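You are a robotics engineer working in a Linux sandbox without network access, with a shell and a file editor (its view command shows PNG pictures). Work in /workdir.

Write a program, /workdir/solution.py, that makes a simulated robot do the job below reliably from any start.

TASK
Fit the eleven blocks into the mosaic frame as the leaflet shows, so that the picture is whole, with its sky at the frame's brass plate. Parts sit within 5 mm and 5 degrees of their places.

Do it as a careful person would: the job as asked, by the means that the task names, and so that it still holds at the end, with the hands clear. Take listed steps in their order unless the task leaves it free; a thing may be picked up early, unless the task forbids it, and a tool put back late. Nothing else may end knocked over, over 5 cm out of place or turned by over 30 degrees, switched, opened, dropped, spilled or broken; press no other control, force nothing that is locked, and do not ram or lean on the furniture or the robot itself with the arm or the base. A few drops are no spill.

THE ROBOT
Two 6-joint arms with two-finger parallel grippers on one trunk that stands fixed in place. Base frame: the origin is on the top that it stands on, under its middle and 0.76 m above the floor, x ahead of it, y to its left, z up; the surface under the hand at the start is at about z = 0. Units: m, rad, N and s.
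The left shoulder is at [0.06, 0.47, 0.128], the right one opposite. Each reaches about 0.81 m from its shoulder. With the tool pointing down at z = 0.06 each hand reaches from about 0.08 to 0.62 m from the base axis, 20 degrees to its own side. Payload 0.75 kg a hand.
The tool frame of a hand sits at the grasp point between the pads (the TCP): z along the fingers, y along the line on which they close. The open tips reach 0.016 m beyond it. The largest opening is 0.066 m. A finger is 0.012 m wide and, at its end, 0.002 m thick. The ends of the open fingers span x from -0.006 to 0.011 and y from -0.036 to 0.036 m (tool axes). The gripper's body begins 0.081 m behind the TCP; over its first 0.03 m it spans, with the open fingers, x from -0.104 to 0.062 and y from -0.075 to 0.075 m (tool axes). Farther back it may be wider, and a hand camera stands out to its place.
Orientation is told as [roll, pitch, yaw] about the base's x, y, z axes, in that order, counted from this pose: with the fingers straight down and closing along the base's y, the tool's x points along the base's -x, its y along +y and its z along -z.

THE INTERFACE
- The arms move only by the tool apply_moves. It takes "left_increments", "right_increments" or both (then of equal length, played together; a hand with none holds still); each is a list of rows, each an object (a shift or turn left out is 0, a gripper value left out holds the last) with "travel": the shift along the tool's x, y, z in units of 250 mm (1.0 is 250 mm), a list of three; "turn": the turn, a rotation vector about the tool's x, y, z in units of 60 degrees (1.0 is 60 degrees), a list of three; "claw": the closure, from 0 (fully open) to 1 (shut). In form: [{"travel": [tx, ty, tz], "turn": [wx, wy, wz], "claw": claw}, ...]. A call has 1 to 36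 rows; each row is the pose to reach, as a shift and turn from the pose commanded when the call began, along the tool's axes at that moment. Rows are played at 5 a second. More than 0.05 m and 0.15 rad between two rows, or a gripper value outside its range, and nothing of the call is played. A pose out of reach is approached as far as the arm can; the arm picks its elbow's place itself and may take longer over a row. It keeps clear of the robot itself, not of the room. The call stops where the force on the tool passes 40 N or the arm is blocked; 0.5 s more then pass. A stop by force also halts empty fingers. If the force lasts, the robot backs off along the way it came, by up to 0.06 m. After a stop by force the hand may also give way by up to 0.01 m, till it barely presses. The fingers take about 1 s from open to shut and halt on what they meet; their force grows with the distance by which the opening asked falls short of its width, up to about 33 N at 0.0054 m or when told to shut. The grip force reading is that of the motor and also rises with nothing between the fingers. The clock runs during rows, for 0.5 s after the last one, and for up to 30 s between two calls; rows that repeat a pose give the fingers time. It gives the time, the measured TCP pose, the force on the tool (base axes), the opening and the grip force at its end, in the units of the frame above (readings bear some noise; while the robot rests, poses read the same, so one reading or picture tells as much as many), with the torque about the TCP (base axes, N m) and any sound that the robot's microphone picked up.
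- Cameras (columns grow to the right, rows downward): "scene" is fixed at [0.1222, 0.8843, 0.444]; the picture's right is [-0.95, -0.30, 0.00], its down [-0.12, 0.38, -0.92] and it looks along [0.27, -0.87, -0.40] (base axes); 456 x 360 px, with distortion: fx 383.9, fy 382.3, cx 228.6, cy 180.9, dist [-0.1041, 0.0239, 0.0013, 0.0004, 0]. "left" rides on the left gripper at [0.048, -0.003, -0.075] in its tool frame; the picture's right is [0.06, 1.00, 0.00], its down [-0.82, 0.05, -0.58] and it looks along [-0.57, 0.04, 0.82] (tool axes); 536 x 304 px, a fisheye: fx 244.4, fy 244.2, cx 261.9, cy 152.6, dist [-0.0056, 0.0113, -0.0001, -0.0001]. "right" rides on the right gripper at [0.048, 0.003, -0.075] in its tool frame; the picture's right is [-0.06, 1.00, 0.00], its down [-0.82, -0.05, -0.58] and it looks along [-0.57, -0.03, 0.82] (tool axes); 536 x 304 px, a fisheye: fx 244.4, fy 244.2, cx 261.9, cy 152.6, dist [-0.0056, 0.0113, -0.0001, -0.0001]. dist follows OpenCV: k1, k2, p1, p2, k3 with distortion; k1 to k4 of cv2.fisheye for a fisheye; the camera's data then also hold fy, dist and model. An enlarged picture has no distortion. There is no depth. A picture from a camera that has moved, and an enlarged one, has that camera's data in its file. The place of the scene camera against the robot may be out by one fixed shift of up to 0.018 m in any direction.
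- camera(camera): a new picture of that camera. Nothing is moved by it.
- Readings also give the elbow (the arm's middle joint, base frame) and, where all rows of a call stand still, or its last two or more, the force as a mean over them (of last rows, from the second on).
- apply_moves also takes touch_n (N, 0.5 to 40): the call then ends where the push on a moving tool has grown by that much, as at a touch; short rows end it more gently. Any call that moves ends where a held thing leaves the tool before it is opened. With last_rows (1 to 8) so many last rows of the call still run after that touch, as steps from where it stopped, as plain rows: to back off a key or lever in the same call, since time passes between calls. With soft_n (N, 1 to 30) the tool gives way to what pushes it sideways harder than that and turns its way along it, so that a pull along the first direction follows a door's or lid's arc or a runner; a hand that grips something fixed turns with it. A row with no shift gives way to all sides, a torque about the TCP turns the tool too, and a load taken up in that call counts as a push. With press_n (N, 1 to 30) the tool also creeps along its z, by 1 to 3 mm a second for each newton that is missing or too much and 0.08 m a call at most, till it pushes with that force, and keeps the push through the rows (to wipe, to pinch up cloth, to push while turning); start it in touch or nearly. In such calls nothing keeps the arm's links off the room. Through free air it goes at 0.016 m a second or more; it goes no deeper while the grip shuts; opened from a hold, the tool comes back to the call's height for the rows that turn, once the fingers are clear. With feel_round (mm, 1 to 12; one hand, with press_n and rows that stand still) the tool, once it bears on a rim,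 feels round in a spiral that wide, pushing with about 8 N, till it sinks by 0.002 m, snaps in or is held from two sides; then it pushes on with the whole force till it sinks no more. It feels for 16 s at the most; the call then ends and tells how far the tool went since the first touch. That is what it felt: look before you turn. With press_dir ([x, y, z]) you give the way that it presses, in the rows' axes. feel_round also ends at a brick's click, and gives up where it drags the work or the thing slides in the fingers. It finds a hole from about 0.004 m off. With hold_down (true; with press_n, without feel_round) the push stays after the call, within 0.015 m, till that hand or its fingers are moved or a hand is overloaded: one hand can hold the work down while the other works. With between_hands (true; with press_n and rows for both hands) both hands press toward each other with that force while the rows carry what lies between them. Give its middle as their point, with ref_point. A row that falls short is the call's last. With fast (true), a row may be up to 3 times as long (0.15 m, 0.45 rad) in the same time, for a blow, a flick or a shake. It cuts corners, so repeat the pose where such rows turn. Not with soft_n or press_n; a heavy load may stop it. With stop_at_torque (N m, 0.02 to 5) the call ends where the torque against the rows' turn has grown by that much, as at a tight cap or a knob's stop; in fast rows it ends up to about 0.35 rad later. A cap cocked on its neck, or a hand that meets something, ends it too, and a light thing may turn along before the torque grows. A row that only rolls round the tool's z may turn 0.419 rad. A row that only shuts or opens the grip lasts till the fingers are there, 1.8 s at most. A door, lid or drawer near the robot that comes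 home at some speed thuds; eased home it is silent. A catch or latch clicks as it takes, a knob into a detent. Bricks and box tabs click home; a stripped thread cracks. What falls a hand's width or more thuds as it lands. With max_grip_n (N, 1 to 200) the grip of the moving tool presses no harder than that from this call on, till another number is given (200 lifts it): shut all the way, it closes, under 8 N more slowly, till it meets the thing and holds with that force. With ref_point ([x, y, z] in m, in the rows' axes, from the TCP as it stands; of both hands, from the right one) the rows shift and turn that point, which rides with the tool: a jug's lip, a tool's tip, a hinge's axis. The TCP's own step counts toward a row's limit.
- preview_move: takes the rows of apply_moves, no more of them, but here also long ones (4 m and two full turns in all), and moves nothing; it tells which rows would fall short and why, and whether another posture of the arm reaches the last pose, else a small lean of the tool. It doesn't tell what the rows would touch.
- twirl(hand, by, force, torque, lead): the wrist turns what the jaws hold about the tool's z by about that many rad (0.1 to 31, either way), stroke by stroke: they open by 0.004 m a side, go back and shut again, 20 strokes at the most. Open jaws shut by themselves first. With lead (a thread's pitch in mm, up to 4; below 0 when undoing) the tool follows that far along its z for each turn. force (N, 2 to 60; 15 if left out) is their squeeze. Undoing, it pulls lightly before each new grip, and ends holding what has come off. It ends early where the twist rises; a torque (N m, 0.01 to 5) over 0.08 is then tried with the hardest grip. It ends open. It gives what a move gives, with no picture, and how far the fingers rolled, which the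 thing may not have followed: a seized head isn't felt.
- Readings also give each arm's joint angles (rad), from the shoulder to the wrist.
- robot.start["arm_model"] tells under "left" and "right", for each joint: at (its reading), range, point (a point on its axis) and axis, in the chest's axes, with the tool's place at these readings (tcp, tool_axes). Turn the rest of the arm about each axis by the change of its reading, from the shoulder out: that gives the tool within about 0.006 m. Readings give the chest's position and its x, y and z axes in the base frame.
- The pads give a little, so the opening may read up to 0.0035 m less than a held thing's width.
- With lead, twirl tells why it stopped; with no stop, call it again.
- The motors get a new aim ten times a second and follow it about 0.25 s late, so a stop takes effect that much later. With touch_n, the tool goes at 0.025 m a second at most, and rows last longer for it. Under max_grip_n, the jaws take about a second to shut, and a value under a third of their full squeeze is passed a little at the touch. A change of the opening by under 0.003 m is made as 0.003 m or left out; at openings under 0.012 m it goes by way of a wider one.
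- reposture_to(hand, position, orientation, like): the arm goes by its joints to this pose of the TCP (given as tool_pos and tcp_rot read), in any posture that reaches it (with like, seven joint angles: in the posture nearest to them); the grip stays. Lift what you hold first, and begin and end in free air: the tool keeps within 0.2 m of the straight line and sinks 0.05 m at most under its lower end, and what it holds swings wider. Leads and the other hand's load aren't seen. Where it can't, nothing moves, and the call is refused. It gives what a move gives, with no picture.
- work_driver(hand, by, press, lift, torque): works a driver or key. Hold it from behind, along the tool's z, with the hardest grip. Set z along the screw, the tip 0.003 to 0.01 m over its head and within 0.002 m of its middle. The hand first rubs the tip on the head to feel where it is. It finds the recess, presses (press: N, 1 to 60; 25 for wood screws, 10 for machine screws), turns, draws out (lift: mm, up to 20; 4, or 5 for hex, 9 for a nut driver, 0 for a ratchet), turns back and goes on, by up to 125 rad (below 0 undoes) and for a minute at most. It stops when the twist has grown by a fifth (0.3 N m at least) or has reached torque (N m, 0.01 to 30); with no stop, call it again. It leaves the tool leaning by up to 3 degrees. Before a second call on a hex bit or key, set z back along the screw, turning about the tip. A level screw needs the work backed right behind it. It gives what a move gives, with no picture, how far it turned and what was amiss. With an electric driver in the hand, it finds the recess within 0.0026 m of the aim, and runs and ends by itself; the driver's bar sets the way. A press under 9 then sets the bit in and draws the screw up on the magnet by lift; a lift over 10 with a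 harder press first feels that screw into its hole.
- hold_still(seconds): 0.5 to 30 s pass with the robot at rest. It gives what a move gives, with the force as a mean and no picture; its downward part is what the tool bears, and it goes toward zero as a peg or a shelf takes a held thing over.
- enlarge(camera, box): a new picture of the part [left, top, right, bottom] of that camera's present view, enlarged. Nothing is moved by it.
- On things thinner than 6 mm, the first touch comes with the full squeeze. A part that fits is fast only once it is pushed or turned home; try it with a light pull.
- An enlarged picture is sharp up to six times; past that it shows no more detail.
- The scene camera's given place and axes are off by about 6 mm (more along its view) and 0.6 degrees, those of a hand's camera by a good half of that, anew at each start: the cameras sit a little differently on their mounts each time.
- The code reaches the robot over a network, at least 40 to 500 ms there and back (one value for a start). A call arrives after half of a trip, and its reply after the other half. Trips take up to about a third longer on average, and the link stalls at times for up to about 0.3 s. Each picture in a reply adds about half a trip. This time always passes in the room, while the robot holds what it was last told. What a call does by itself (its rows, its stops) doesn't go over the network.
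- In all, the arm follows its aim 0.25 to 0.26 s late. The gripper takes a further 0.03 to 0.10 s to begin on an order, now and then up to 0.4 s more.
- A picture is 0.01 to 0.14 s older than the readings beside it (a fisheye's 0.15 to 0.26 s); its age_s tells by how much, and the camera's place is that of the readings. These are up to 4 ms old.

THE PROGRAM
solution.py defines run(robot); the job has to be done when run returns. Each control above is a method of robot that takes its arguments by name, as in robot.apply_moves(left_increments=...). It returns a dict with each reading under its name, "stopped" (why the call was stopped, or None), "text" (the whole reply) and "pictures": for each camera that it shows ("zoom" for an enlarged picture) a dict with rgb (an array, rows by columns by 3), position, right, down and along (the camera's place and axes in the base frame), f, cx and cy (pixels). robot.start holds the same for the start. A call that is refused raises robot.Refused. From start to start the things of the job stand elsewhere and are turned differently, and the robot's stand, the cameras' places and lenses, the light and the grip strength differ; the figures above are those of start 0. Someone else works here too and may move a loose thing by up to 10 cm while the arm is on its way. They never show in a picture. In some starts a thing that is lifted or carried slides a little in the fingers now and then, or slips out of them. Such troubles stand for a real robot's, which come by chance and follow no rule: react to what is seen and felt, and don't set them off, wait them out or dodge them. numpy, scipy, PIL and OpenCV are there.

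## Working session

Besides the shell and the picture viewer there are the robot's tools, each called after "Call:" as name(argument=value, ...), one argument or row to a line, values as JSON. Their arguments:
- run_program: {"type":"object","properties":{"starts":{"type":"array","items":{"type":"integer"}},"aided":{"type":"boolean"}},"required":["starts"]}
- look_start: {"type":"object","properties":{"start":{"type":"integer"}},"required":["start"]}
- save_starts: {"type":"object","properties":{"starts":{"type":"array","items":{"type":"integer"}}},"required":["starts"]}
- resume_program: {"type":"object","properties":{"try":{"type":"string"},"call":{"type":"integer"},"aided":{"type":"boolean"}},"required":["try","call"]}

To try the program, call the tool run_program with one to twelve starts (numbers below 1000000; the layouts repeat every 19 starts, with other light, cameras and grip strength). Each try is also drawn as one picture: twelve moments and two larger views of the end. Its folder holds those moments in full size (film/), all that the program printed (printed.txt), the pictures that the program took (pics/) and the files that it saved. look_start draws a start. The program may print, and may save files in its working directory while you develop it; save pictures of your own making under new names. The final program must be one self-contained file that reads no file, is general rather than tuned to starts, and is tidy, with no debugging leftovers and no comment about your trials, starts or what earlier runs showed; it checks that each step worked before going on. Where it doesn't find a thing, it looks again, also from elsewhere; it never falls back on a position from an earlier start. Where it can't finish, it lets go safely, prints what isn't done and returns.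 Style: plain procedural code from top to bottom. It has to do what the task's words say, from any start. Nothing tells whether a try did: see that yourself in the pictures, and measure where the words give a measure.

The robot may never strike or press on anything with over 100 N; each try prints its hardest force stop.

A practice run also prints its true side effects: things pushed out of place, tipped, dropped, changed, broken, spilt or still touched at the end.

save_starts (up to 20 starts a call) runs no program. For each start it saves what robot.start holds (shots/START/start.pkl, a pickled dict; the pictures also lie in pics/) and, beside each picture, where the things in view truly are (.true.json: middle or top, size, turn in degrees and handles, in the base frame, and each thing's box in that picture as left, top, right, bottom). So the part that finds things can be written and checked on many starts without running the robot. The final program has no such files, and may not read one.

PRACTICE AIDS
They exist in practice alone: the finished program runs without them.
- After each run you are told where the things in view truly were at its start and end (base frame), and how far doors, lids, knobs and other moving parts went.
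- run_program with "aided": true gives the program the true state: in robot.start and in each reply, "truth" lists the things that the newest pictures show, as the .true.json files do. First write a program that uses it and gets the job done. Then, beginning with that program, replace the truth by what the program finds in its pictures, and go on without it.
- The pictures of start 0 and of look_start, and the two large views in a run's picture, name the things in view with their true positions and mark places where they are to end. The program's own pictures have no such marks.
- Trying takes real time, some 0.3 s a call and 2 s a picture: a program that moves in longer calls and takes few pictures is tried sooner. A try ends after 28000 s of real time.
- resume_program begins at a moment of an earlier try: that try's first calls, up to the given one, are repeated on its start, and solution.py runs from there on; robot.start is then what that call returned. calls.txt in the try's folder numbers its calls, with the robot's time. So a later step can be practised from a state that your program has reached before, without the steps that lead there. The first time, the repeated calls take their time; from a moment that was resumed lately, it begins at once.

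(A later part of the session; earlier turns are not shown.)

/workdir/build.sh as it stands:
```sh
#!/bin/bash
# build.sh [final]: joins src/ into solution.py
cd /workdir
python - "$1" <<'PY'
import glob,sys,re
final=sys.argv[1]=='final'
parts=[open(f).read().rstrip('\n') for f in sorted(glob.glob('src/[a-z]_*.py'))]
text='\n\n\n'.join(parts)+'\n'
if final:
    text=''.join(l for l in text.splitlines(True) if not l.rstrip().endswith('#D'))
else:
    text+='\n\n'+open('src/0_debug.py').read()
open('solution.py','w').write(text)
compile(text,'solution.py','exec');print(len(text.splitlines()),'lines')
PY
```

```bash
cd /workdir && ./build.sh && wc -l solution.py src/*.py && ls runs | tail -30
```

```text
1830 lines
  1830 solution.py
    25 src/0_debug.py
   136 src/a_geometry.py
   163 src/b_models.py
   272 src/c_vision.py
   399 src/d_arm.py
   222 src/e_look.py
   214 src/f_plan.py
   389 src/g_task.py
  3650 total
011_start8
012_start0
012_start1
013_start0
014_start0
015_start0
015_start2
016_start0
016_start2
016_start8
017_start1
017_start13
017_start15
017_start3
017_start8
018_start1
019_start1
019_start14
019_start15
019_start5
019_start7
019_start9
020_start1
021_start15
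022_start1
022_start15
022_start20
022_start33
022_start34
022_start39
```

```bash
cd /workdir && cat src/a_geometry.py src/b_models.py
```

```text
"""Fit the eleven blocks of the mosaic into its frame.

Poses are 4 x 4 matrices in metres. The room's axes lie on the table under the
frame's middle, x away from the robot and z up. The mosaic's axes have the same
origin, x to the picture's right (east) and y toward its sky (north). A block's
axes are the mosaic's, moved to the middle of the block's top face.
"""
from collections import Counter
from types import SimpleNamespace

import cv2
import numpy as np
from scipy.optimize import minimize
from scipy.spatial.transform import Rotation

# ---------------------------------------------------------------- the mosaic

TILING = np.array([list(row) for row in (
    "SShmckk",
    "SShmcck",
    "TNNmPPk",
    "TTNZPPB",
    "TNNZZPB",
    "LLLLZBB")])
# In the order of the leaflet's steps.
NAMES = {"S": "square", "h": "short", "m": "middling", "c": "corner", "T": "tee", "k": "hook",
         "P": "thick", "N": "notched", "Z": "zigzag", "L": "long", "B": "boot"}
MM = 0.001
CELL = 28 * MM
INSET = 0.5 * MM
THICK = 20 * MM
BOARD_Z = 9 * MM
FLOOR_Z = 21 * MM
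RIM_Z = 30.6 * MM
SEAT_Z = FLOOR_Z + THICK


def rot(vector):
    return cv2.Rodrigues(np.asarray(vector, float))[0]


def rotvec(matrix):
    return Rotation.from_matrix(matrix[:3, :3]).as_rotvec()


def pose(place=(0, 0, 0), turn=(0, 0, 0)):
    """A pose from a place and a rotation vector or matrix."""
    result = np.eye(4)
    result[:3, :3] = turn if np.ndim(turn) == 2 else rot(turn)
    result[:3, 3] = place
    return result


def inv(frame):
    return pose(-frame[:3, :3].T @ frame[:3, 3], frame[:3, :3].T)


def carry(frame, points):
    return np.asarray(points) @ frame[:3, :3].T + frame[:3, 3]


def shifted(frame, shift):
    return pose(shift) @ frame


def nudged(frame, step):
    """The pose after a shift and a turn about its own origin, both along the outer axes."""
    return pose(frame[:3, 3] + step[:3], rot(step[3:]) @ frame[:3, :3])


def gap(start, end):
    """The step that nudges one pose onto another."""
    return np.r_[end[:3, 3] - start[:3, 3], rotvec(end[:3, :3] @ start[:3, :3].T)]


def yaw_of(frame):
    return np.arctan2(frame[1, 0] - frame[0, 1], frame[0, 0] + frame[1, 1])


def tilt_of(frame):
    return np.arccos(np.clip(frame[2, 2], -1, 1))


def levelled(frame, z=None):
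    return pose([*frame[:2, 3], frame[2, 3] if z is None else z], [0, 0, yaw_of(frame)])


def at_height(points, z):
    return np.c_[points, np.full(len(points), z)]


def home(key):
    """The block's place in the mosaic's axes."""
    rows, columns = np.nonzero(TILING == key)
    return pose([((columns.min() + columns.max()) / 2 - 3) * CELL,
                 (2.5 - (rows.min() + rows.max()) / 2) * CELL, SEAT_Z])


def cells(key):
    """The middles of the block's cells in its own axes."""
    rows, columns = np.nonzero(TILING == key)
    return np.c_[columns - 3, 2.5 - rows] * CELL - home(key)[:2, 3]


def outline(key, inset=INSET):
    """The block's corners, anticlockwise, in its own axes."""
    filled, following = np.pad(TILING == key, 1), {}
    for r, c in zip(*np.nonzero(filled)):
        for beside, start, end in (((r - 1, c), (c, r - 1), (c - 1, r - 1)), ((r + 1, c), (c - 1, r), (c, r)),
                                   ((r, c - 1), (c - 1, r - 1), (c - 1, r)), ((r, c + 1), (c, r), (c, r - 1))):
            if not filled[beside]:
                following[start] = end
    path = [min(following)]
    while following[path[-1]] != path[0]:
        path.append(following[path[-1]])
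    path = (np.array(path) - [3.5, 3]) * [1, -1]
    before, after = path - np.roll(path, 1, 0), np.roll(path, -1, 0) - path
    inward = (before + after)[:, ::-1] * [-1, 1]
    return (path * CELL + inset * inward - home(key)[:2, 3])[(before * after).sum(1) == 0]


def walk(polygon, step):
    """Evenly spaced points round a polygon, and its direction at each."""
    sides = np.roll(polygon, -1, 0) - polygon
    lengths = np.linalg.norm(sides, axis=1)
    ends = np.r_[0, np.cumsum(lengths)]
    along = np.arange(step / 2, ends[-1], step)
    side = np.searchsorted(ends, along) - 1
    ways = sides[side] / lengths[side, None]
    return polygon[side] + ways * (along - ends[side])[:, None], ways


def rectangle(x0, x1, y0, y1):
    return np.array([[x0, y0], [x1, y0], [x1, y1], [x0, y1]], float)


# ---------------------------------------------------------------- what things look like

WOOD, SIDE, CLOTH = (205, 165, 110), (110, 82, 48), (150, 172, 160)
FLOOR, RIM, WALL, BRASS = (195, 155, 100), (105, 68, 50), (70, 42, 22), (160, 120, 30)
PRINT, BORDER, FOOT, PLATE = range(4)
RASTER = 6  # pixels per millimetre


def disc(x, y, radius):
    angles = np.linspace(0, 2 * np.pi, 72, endpoint=False)
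    return np.c_[x + radius * np.cos(angles), y + radius * np.sin(angles)]


def strip(x0, y0, x1, y1, half, pointed=False):
    """A bar between two points, or a leaf if it is pointed."""
    t = np.linspace(0, 1, 21)[:, None]
    way = np.array([x1 - x0, y1 - y0])
    side = half * np.array([way[1], -way[0]]) / np.hypot(*way)
    if pointed:
        side = side * np.sin(np.pi * (0.0001 + 0.9998 * t) ** 0.84)
    spine = [x0, y0] + t * way
    return np.vstack([spine + side, (spine - side)[::-1]])


def hill(level, swell, crest, period):
    x = np.linspace(0, 196, 99)
    return np.vstack([np.c_[x, level - swell * np.cos(2 * np.pi * (x - crest) / period)], [[196, 168], [0, 168]]])


def flower(x, y, spread, petal, eye, count, colour, eye_colour):
    petals = [(disc(x + spread * np.sin(a), y - spread * np.cos(a), petal), colour)
              for a in np.arange(count) * 2 * np.pi / count]
    return petals + [(disc(x, y, spread), colour), (disc(x, y, eye), eye_colour)]


def picture_shapes():
    """The leaflet's picture as coloured polygons, in millimetres from its top left corner."""
    yellow, orange, white, pink, dark = (240, 205, 50), (230, 145, 25), (238, 235, 225), (225, 110, 160), (35, 90, 42)
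    shapes = [(hill(117.6, 0, 0, 1), (180, 205, 228)), (hill(120.96, 5.87, 97.9, 151.1), (140, 180, 85)),
              (hill(144.43, 4.21, 27.7, 108.6), (75, 145, 65))]
    shapes += [(strip(29.38, 38.57, 29.38 + 31.72 * np.cos(a), 38.57 + 31.72 * np.sin(a), 3.09, True), yellow)
               for a in np.arange(12) * np.pi / 6] + [(disc(29.38, 38.57, 14.74), orange)]
    branch = (84.3, 17.45, 121.41, 26.86, 160.55, 28.54, 196, 16.94)
    shapes += [(strip(*branch[i:i + 4], 1.2), (105, 70, 40)) for i in (0, 2, 4)]
    shapes += [(strip(*leaf, 5.57, True), (45, 120, 50)) for leaf in (
        (86.02, 17.69, 60.91, 15.43), (107.71, 23.61, 89.69, 41.5), (123.63, 26.87, 114.58, 2.74),
        (156.84, 28.45, 143.97, 6.48), (176.41, 23.65, 182.94, 48.14))]
    for i, (x, y) in enumerate((
            (151.81, 50.21), (160.43, 39.39), (142.22, 43.35), (164.59, 52.47), (170.02, 69.84), (145.03, 68.22),
            (136.58, 59.26), (154.8, 62.22), (131.1, 71.28), (158.67, 73.42), (146.29, 81.18))):
        shapes += [(disc(x, y, 6.5), (140, 25, 45) if i in (0, 1, 10) else (205, 30, 35)),
                   (disc(x - 2.13, y - 2.17, 1.47), (240, 160, 145))]
    shapes += [(strip(70.54, 92, 74.53, 126.18, 1.5), dark), (strip(74.53, 126.18, 68.59, 168, 1.5), dark),
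               (strip(71.37, 151.04, 37.51, 131.56, 8.6, True), dark),
               (strip(72.7, 142.71, 108.11, 126.34, 8.6, True), dark)]
    shapes += flower(70.56, 89.03, 18.26, 11.76, 8.94, 5, (45, 70, 165), yellow)
    shapes += flower(19.62, 117.73, 7.36, 4.73, 3.64, 5, pink, white)
    shapes += flower(174.45, 127.71, 7.36, 4.73, 3.64, 5, pink, white)
    shapes += flower(133.19, 141.11, 8.52, 5.58, 4.14, 6, white, orange)
    return shapes + [(rectangle(*band), (150, 35, 45)) for band in (
        (-5, 5.75, -5, 175), (190.4, 200, -5, 175), (-5, 200, -5, 5.75), (-5, 200, 162.35, 175))]


def paint(shapes):
    v = np.arange(168 * RASTER) / RASTER
    sky = np.stack([np.interp(v, [0, 60, 118], c) for c in ((110, 180, 220), (160, 200, 222), (210, 220, 210))], -1)
    image = np.repeat(sky[:, None], 196 * RASTER, 1).astype(np.uint8)
    for polygon, colour in shapes:
        cv2.fillPoly(image, [np.int32(polygon * RASTER * 16)], colour, cv2.LINE_8, 4)
    return image.astype(np.float32)


def printed(image, points):
    """The picture's colour at points in the mosaic's axes."""
    u, v = points[..., 0] / MM + 98, 84 - points[..., 1] / MM
    return image[np.clip(v * RASTER + 0.5, 0, image.shape[0] - 1).astype(int),
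                 np.clip(u * RASTER + 0.5, 0, image.shape[1] - 1).astype(int)]


def edges(points, ways, left, right, group, facing=(-99, 99), grain=(0, 1)):
    """Edge points, one to a row, with the step of colour from their left to their right.

    An edge counts only while the wall on its right faces the camera by the given
    slopes, and while the search compares colours the given distances apart.
    """
    left, right = np.asarray(left, float), np.asarray(right, float)
    step = (right - left) / ((right + left) / 2 + 40)
    step = step / (np.linalg.norm(step, axis=-1, keepdims=True) + 1e-9)
    columns = (points, ways, step, [group], facing, grain)
    return np.hstack([np.broadcast_to(c, (len(points), np.shape(c)[-1])) for c in columns])


def ring(polygon, z, step, *args, **kwargs):
    points, ways = walk(polygon, step)
    return edges(at_height(points, z), at_height(ways, 0), *args, **kwargs)


def block_edges(image, shapes):
    """For each block, the edges of its print, of its top's border and of its foot."""
    points, ways = (np.vstack(part) for part in zip(*(walk(polygon, 1.0) for polygon, _ in shapes)))
    points, ways = (points - [98, 84]) * [MM, -MM], ways * [1, -1]
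    right = ways[:, ::-1] * [MM, -MM]
    inner, outer = printed(image, points - 0.35 * right), printed(image, points + 0.35 * right)
    clean = np.abs(inner - outer).sum(1) > 60
    for along in (-0.5 * MM, 0, 0.5 * MM):
        clean &= np.abs(printed(image, points - right + along * ways) - inner).sum(1) < 15
        clean &= np.abs(printed(image, points + right + along * ways) - outer).sum(1) < 15
    models = {}
    for key in NAMES:
        middle, body = home(key)[:2, 3], np.float32(outline(key, 2 * MM) / MM)
        own = [i for i in np.nonzero(clean)[0]
               if cv2.pointPolygonTest(body, tuple((points[i] - middle) / MM), False) > 0]
        parts = [edges(at_height(points[own] - middle, 0), at_height(ways[own], 0), inner[own], outer[own], PRINT)]
        fine = 0.9 * MM
        for inset, beyond, facing, grain in ((1.07, WOOD, (-99, 99), (0, fine)), (0.8, SIDE, (0.1, 99), (fine, 1)),
                                             (0.7, CLOTH, (-99, 0.1), (fine, 1))):
            border, border_ways = walk(outline(key, inset * MM), MM)
            within = printed(image, border + middle + border_ways[:, ::-1] * [-MM, MM])
            parts.append(edges(at_height(border, 0), at_height(border_ways, 0), within, beyond, BORDER, facing, grain))
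        models[key] = np.vstack(parts + [ring(outline(key), -THICK, 2 * MM, SIDE, CLOTH, FOOT, (0.15, 99))])
    return models


def frame_edges():
    """The frame's edges in the mosaic's axes."""
    def box(x, y):
        return rectangle(-x, x, -y, y) * MM
    outside, step = (170, 165, 130), 2 * MM
    parts = [ring(box(112.5, 98.4), RIM_Z, step, RIM, outside, BORDER, (-99, -0.02)),
             ring(box(112.5, 98.5), RIM_Z, step, RIM, WALL, BORDER, (0.1, 99), (0, 2 * MM)),
             ring(box(98.3, 84.5), RIM_Z, step, FLOOR, RIM, BORDER, (0.03, 99)),
             ring(box(98.75, 84.75), RIM_Z, step, WALL, RIM, BORDER, (-99, -0.1), (0, 2 * MM)),
             ring(box(98.1, 84.05), RIM_Z - 9 * MM, step, FLOOR, WALL, FOOT, (-99, -0.1)),
             ring(box(112.5, 98.4), RIM_Z - 17 * MM, step, WALL, outside, FOOT, (0.1, 99), (2 * MM, 1))]
    return np.vstack(parts + [ring(rectangle(x, x + 40.9, 87.8, 96) * MM, RIM_Z + 0.5 * MM, step, BRASS, RIM, PLATE)
                              for x in (-50, 9.1)])


def finger_edges(width):
    """The fingers' outline in the tool's axes."""
    parts = []
    for side in (1, -1):
        for start, end in (((7.6, -0.1, 16.4), (-0.3, -0.1, 16.5)), ((-2, 0.1, 14.5), (-10.25, 2.4, -8.5)),
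                           ((13.64, 12.84, -8.6), (8.84, 2.28, 15.4))):
            points = (np.linspace(start, end, 24) * MM + [0, width / 2, 0]) * [1, side, 1]
            way = (points[-1] - points[0]) * side
            parts.append(edges(points, way / np.linalg.norm(way), (40, 40, 40), (170, 150, 120), BORDER))
    return np.vstack(parts)


def finger_hulls(width):
    """Points round each finger in the tool's axes."""
    levels = ((16.5, (-1.3, 8.7), (0, 2)), (-30, (-18, 19), (3, 22)), (-50, (-24, 27), (4, 28)), (-68, (-26, 20), (6, 40)))
    corners = np.array([(x, y, z) for z, xs, ys in levels for x in xs for y in ys]) * MM
    return [(corners + [0, width / 2, 0]) * [1, side, 1] for side in (1, -1)]


SHAPES = picture_shapes()
PICTURE = paint(SHAPES)
EDGES = dict(block_edges(PICTURE, SHAPES), frame=frame_edges())
CELLS = {key: cells(key) for key in NAMES}
```

```bash
cd /workdir && cat src/0_debug.py src/c_vision.py
```

```text
import pickle, time  #D
def mm(v): return "[" + " ".join("%.1f" % (1000 * a) for a in np.ravel(v)) + "]"  #D
def say(job, *words):  #D
    if not hasattr(job, "log"): return print(*words)  #D
    with open("say.txt", "a") as out: print("%d %.0fs" % (job.calls, job.reply["t"]), *words, file=out)  #D
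    if words[0] in ("SETBACK", "END") and tuple(map(str, words)) != getattr(job, "said", None): job.said = tuple(map(str, words)); print(job.calls, *words)  #D
def debug(job):  #D
    job.log, job.calls, job.reply, robot = [], 0, job.robot.start, job.robot  #D
    last = [robot.start]  #D
    class Spy:  #D
        start, Refused = robot.start, getattr(robot, "Refused", Exception)  #D
        def __getattr__(self, name):  #D
            def call(**args):  #D
                last[0] = getattr(robot, name)(**args); return last[0]  #D
            return call  #D
    job.robot = Spy()  #D
    job.truth = lambda: {t["name"]: t for t in last[0].get("truth", [])}  #D
    def off(key, place):  #D
        t, f = job.truth().get(NAMES[key] + " mosaic block"), {t["name"]: t for t in robot.start.get("truth", [])}.get("mosaic frame")  #D
        if not t or not f or place is None: return "-"  #D
        return mm(carry(place, [0, 0, -0.01]) - t["centre"] + [*f["centre"][:2], 0]) + " yaw %.1f tilt %.1f/%s" % (np.degrees(wrapped(yaw_of(place) - np.radians(t["yaw"]))), np.degrees(tilt_of(place)), t["tilt"])  #D
    job.off = off  #D
def worst(job):  #D
    o = np.array([offset(job, k) for k in job.seated] or [np.zeros(6)])  #D
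    return "worst %.1f mm %.1f deg" % (1000 * np.hypot(o[:, 0], o[:, 1]).max(), np.degrees(np.abs(o[:, 5]).max()))  #D
# ---------------------------------------------------------------- finding things in a picture

FREE = np.array([0.02, 0.02, 0.02, 0.3, 0.3, 0.3])
FIXED = np.full(6, 1e-6)


def new_view(picture, camera):
    image = picture["rgb"].astype(np.float32)
    return SimpleNamespace(image=image, blurred={0: image}, f=picture["f"], camera=camera,
                           centre=np.array([picture["cx"], picture["cy"]]),
                           hidden=np.zeros(image.shape[:2], np.uint8))


def project(view, seen):
    """Pixels of points given in the camera's axes."""
    return seen[..., :2] / np.maximum(seen[..., 2:], 0.005) * view.f + view.centre


def hide_fingers(view, mount, width):
    for hull in finger_hulls(width):
        cv2.fillPoly(view.hidden, [cv2.convexHull(np.int32(project(view, carry(inv(mount), hull))))], 1)
    view.hidden = cv2.dilate(view.hidden, np.ones((7, 7), np.uint8))


def in_sight(view, pixels):
    height, width = view.hidden.shape
    u, v = np.clip(pixels[..., 0], 0, width - 1).astype(int), np.clip(pixels[..., 1], 0, height - 1).astype(int)
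    return (u > 3) & (v > 3) & (u < width - 4) & (v < height - 4) & (view.hidden[v, u] == 0)


def behind(eye, points, key, place):
    """Which of the points the block hides from the eye."""
    eye, points = carry(inv(place), eye), carry(inv(place), points)
    hidden = np.zeros(len(points), bool)
    for z in (0, -0.008, -0.016):
        spots = eye[:2] + (points[:, :2] - eye[:2]) * ((z - eye[2]) / (points[:, 2:] - eye[2] - 1e-9))
        inside = (np.abs(spots[:, None] - CELLS[key]).max(2) < CELL / 2 + 0.5 * MM).any(1)
        hidden |= inside & (points[:, 2] < z - 0.003)
    return hidden


def match_edges(view, camera, place, model, reach, others):
    """Look across each visible edge of the model, up to reach pixels, for its step of colour."""
    relative = inv(camera) @ place
    span = max(2.0, reach / 3)
    model = model[::int(np.clip(reach / 3, 1, 3))]
    points, ways = model[:, :3], model[:, 3:6]
    seen, sight = carry(relative, points), inv(relative)[:3, 3] - points
    facing = (sight[:, 0] * ways[:, 1] - sight[:, 1] * ways[:, 0]) / (sight[:, 2] + 1e-9)
    pixels = project(view, seen)
    along = project(view, carry(relative, points + 1e-4 * ways)) - pixels
    along /= np.linalg.norm(along, axis=1, keepdims=True) + 1e-12
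    grain = np.maximum(span * seen[:, 2] / view.f, 1e-5)
    due = (facing > model[:, 10]) & (facing <= model[:, 11]) & (grain > model[:, 12]) & (grain <= model[:, 13])
    use = np.nonzero(due & (seen[:, 2] > 0.02) & in_sight(view, pixels))[0]
    for key, other in others.items():
        use = use[~behind(camera[:3, 3], carry(place, points[use]), key, other)]
    found = SimpleNamespace(points=points[use], group=model[use, 9], share=len(use) / max(due.sum(), 1),
                            across=along[use, ::-1] * [-1, 1], target=pixels[use], good=np.zeros(len(use), bool))
    if len(use):
        blur = int(reach / 7)
        if blur not in view.blurred:
            view.blurred[blur] = cv2.GaussianBlur(view.image, (0, 0), blur)
        count = int(np.ceil(4 * reach / span))
        offsets = np.arange(-count - 3, count + 4) * span / 4
        line = found.target[:, None] + found.across[:, None] * offsets[:, None]
        profile = sum(cv2.remap(view.blurred[blur], np.float32(line + k * along[use, None]), None, cv2.INTER_LINEAR,
                                borderMode=cv2.BORDER_REPLICATE) for k in (-0.8, 0.8)) / 2
        change = (profile[:, 4:] - profile[:, :-4]) / ((profile[:, 4:] + profile[:, :-4]) / 2 + 40)
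        wanted = (change * model[use, None, 6:9]).sum(2)
        merit = (wanted - 0.5 * np.sqrt(np.maximum((change ** 2).sum(2) - wanted ** 2, 0)))[:, 1:-1]
        merit[(wanted[:, 1:-1] < wanted[:, 2:]) | (wanted[:, 1:-1] < wanted[:, :-2])] = 0
        offsets, rows = offsets[3:-3], np.arange(len(use))
        best = np.argmax(merit * (1 - 0.5 * (offsets / reach) ** 2), 1)
        before, peak, after = (wanted[rows, best + k] for k in range(3))
        between = np.clip((after - before) / np.maximum(2 * peak - before - after, 1e-6), -1, 1)
        found.target = found.target + found.across * (offsets[best] + between * span / 8)[:, None]
        found.good = merit[rows, best] > 0.04
    return found


def misfit(view, camera, place, found):
    """Each edge point's distance from its match in pixels, and its gradient by the point's place."""
    seen = carry(inv(camera) @ place, found.points)
    error = ((found.target - project(view, seen)) * found.across).sum(1)
    slope = np.c_[found.across, -(found.across * seen[:, :2]).sum(1) / seen[:, 2]] * view.f / seen[:, 2:]
    return error, slope @ camera[:3, :3].T


def fit(view, places, slacks, reaches, camera_slack=FIXED, models=EDGES, covers={}):
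    """Move the things and the camera, each within its slack, till the edges lie on the picture's.

    Gives the camera with its doubt, the places, for each thing its support (the part of
    its visible edges that was found) and share (the part that is visible), and the agreement of all.
    """
    keys, camera, places, start = list(places), view.camera, dict(places), dict(places)
    stiffness = np.concatenate([camera_slack] + [slacks[key] for key in keys]) ** -2.0
    for reach in reaches:
        blocks = dict(covers, **{key: places[key] for key in keys if key in NAMES})
        matches = {key: match_edges(view, camera, places[key], models[key], reach,
                                    {k: blocks[k] for k in blocks if k != key}) for key in keys}
        for scale in (reach / 2, reach / 3, reach / 4):
            normal = np.diag(stiffness)
            pull = stiffness * np.concatenate([gap(camera, view.camera)] + [gap(places[k], start[k]) for k in keys])
            for i, key in enumerate(keys):
                found = matches[key]
                error, slope = misfit(view, camera, places[key], found)
                points = carry(places[key], found.points)
                jacobian = np.c_[-slope, -np.cross(points - camera[:3, 3], slope),
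                                 slope, np.cross(points - places[key][:3, 3], slope)]
                weight = found.good * np.array([1, 0.6, 0.3, 0.6])[found.group.astype(int)]
                weight = weight / (1 + (error / scale) ** 2) ** 2 / (reach / 2) ** 2
                index = np.r_[0:6, 6 * i + 6:6 * i + 12]
                normal[np.ix_(index, index)] += jacobian.T @ (jacobian * weight[:, None])
                pull[index] += jacobian.T @ (error * weight)
            steps = np.linalg.solve(normal, pull).reshape(-1, 6)
            camera = nudged(camera, steps[0])
            places = {key: nudged(places[key], step) for key, step in zip(keys, steps[1:])}
    result = SimpleNamespace(camera=camera, places=places, support={}, share={}, doubt=np.linalg.inv(normal)[:6, :6])
    hits = []
    for key, found in matches.items():
        hit = found.good & (np.abs(misfit(view, camera, places[key], found)[0]) < max(0.8, reaches[-1] / 4))
        result.support[key] = [hit[found.group == g].sum() / (np.sum(found.group == g) + 4) for g in range(4)]
        result.share[key] = found.share
        hits += list(hit[found.group <= BORDER])
    result.agreement = sum(hits) / (len(hits) + 20)
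    return result


def colour_features(image):
    """Logarithms of colour ratios and, counting less, of brightness."""
    mix = np.float32([[1, -1, 0], [0.5, 0.5, -1], [0.2, 0.2, 0.2]])
    return np.log(np.float32(image) + 30) @ mix.T


def edge_features(features):
    """The direction of the edges, without regard to which side is the brighter."""
    gx, gy = cv2.Sobel(features, -1, 1, 0) / 8, cv2.Sobel(features, -1, 0, 1) / 8
    xx, yy, xy = (gx * gx).sum(2), (gy * gy).sum(2), (gx * gy).sum(2)
    return np.dstack([xx - yy, 2 * xy]) / (xx + yy + 0.03 ** 2)[..., None]


def top_view(view, middle, size, grain):
    """The picture as seen from straight above on the level of middle, and where it is known."""
    axis = np.arange(-size, size, grain / 2) + grain / 4
    grid = np.dstack([*np.meshgrid(axis + middle[0], axis + middle[1]), np.full((len(axis),) * 2, middle[2])])
    pixels = project(view, carry(inv(view.camera), grid))
    image = cv2.remap(cv2.GaussianBlur(view.image, (0, 0), 0.8), np.float32(pixels), None, cv2.INTER_LINEAR,
                      borderMode=cv2.BORDER_REPLICATE)
    known = in_sight(view, pixels)
    if known.any():
        image[~known] = np.median(image[known], 0)
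    image = cv2.resize(image, (len(axis) // 2,) * 2, interpolation=cv2.INTER_AREA)
    return colour_features(cv2.GaussianBlur(image, (0, 0), 0.7)), known[::2, ::2][:len(image), :len(image)]


def template(key, yaw, grain):
    """A turned thing from above: its colours, its mask and its outline."""
    half = np.linalg.norm(EDGES[key][:, :2], axis=1).max() // grain + 2
    axis = (np.arange(3 * (2 * half + 1)) - 3 * half - 1) * grain / 3
    points = np.dstack(np.meshgrid(axis, axis)) @ rot([0, 0, yaw])[:2, :2]
    if key == "frame":
        beyond = (np.abs(points) - [98.5 * MM, 84.5 * MM]).max(2)
        inside, image = beyond < 14 * MM, np.float32(np.where(beyond[..., None] < 0, FLOOR, RIM))
    else:
        inside = (np.abs(points[:, :, None] - CELLS[key]).max(3) <= CELL / 2).any(2)
        image = printed(PICTURE, points + home(key)[:2, 3])
    image, inside = (cv2.GaussianBlur(np.float32(a), (0, 0), 2.2)[1::3, 1::3] for a in (image, inside))
    return colour_features(image), np.float32(inside > 0.8), edge_features(np.dstack([inside, inside]) * 0.25)


def guesses(view, key, middle, size, count):
    """The likeliest level places of a thing within a square round middle."""
    grain = (5 if key == "frame" else 2.5) * MM
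    features, known = top_view(view, middle, size, grain)
    lines = edge_features(features)
    yaws = np.arange(36) * np.pi / 18
    scores = []
    for yaw in yaws:
        colours, mask, rim = template(key, yaw, grain)
        def spread(image, kernel):
            return cv2.filter2D(image, -1, kernel, borderType=cv2.BORDER_REPLICATE)
        mask /= mask.sum()
        mean = (colours * mask[..., None]).sum((0, 1))
        colours = colours - mean
        means = spread(features, mask)
        variance = np.maximum(spread((features ** 2).sum(2), mask) - (means ** 2).sum(2), 0)
        own = ((colours ** 2).sum(2) * mask).sum()
        shared = sum(spread(features[..., c], colours[..., c] * mask) for c in range(3))
        outlined = sum(spread(lines[..., c], rim[..., c]) for c in range(2)) / np.linalg.norm(rim, axis=2).sum()
        scores.append(shared / np.sqrt(own * (variance + 0.15 * own)) + 0.7 * outlined
                      - 0.6 * np.linalg.norm(means - mean, axis=2))
    scores = np.where(known, scores, -9)
    places = []
    for _ in range(count):
        turn, row, column = np.unravel_index(np.argmax(scores), scores.shape)
        places.append(pose(middle + np.r_[(np.array([column, row]) + 0.5) * grain - size, 0], [0, 0, yaws[turn]]))
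        scores[np.arange(turn - 2, turn + 3) % 36, max(row - 3, 0):row + 4, max(column - 3, 0):column + 4] = -9
    return places


def likeness(view, camera, key, place, covers):
    """How well the colours on the block's top agree with its part of the picture, up to 1."""
    spots = (CELLS[key][:, None] + np.mgrid[-12:13:2, -12:13:2].reshape(2, -1).T * MM).reshape(-1, 2)
    points = carry(place, at_height(spots, 0))
    pixels = project(view, carry(inv(camera), points))
    use = in_sight(view, pixels)
    for other in covers:
        use &= ~behind(camera[:3, 3], points, other, covers[other])
    if use.sum() < 50:
        return 0
    seen = colour_features(cv2.remap(view.image, np.float32(pixels[None, use]), None, cv2.INTER_LINEAR)[0])
    known = colour_features(printed(PICTURE, spots[use] + home(key)[:2, 3]))
    cast = np.linalg.norm(seen.mean(0) - known.mean(0))
    seen, known = seen - seen.mean(0), known - known.mean(0)
    return (seen * known).sum() / np.sqrt((seen ** 2).sum() * (known ** 2).sum() + 1e-6) - max(cast - 0.3, 0)


def block_score(view, result, key, covers):
    """How sure a fitted block is, up to 1; other things reach about 0.55."""
    support = result.support[key]
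    alike = likeness(view, result.camera, key, result.places[key], covers)
    return (0.45 * support[PRINT] + 0.25 * support[BORDER] + 0.3 * alike) * min(1, 0.5 + result.share[key])


def track_block(view, key, place, slack=FREE, reach=0.007, covers={}):
    """Fit a block from a place that may be off by about reach; gives its place and a score up to 1."""
    pixels = reach * view.f / max(carry(inv(view.camera), place[:3, 3])[2], 0.05)
    reaches = np.r_[np.geomspace(max(pixels, 4), 3, 5), 2.5]
    result = fit(view, {key: place}, {key: slack}, reaches, covers=covers)
    place = result.places[key]
    return place, block_score(view, result, key, covers)


def find_block(view, key, middle, size, count=6):
    """The block's best place round middle, with its support."""
    best = (pose(middle), 0)
    starts = guesses(view, key, middle, size, count)
    leans = [(0, 0, 0)] + [(0.35 * np.cos(a), 0.35 * np.sin(a), 0) for a in np.arange(4) * np.pi / 2]
    for lean in leans:
        for start in starts:
            place, support = track_block(view, key, start @ pose(turn=lean))
            if support > best[1] and 0.005 < place[2, 3] < 0.08 and tilt_of(place) < 0.9:
                best = (place, support)
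            if best[1] > 0.75:
                return best
    return best


def find_frame(view, middle, size):
    """The frame's place with its brass plate to the north, or None."""
    results = [fit(view, {"frame": shifted(start, [0, 0, lift - middle[2]])}, {"frame": FREE * [1, 1, 1, 0.3, 0.3, 1]},
                   [24, 16, 12, 8, 6, 4, 3, 2.5])
               for start in guesses(view, "frame", middle, size, 4) for lift in (0, -0.015, 0.015)]
    place = max(results, key=lambda r: r.support["frame"][BORDER] * r.share["frame"]).places["frame"]
    either = [fit(view, {"frame": place @ pose(turn=[0, 0, yaw])}, {"frame": FREE}, [3, 2.5]) for yaw in (0, np.pi)]
    wrong, right = sorted(either, key=lambda r: r.support["frame"][PLATE])
    support = right.support["frame"]
    if support[BORDER] > 0.6 and right.share["frame"] > 0.5 and support[PLATE] > wrong.support["frame"][PLATE] + 0.1:
        return right.places["frame"]
    return None


def find_mount(view, mount, width):
    """The camera's true place on the hand, from where it sees the fingers, or None."""
    for shift in sorted(np.mgrid[-1:2, -1:2, -1:2].reshape(3, -1).T * 0.006, key=np.linalg.norm):
        bare = SimpleNamespace(**dict(vars(view), camera=mount @ pose(shift), hidden=0 * view.hidden))
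        result = fit(bare, {"fingers": np.eye(4)}, {"fingers": FIXED}, [24, 16, 10, 6, 4, 3, 3],
                     np.array([0.005] * 3 + [0.004] * 3), {"fingers": finger_edges(width)})
        if result.support["fingers"][BORDER] > 0.85:
            return result.camera
    return None
```

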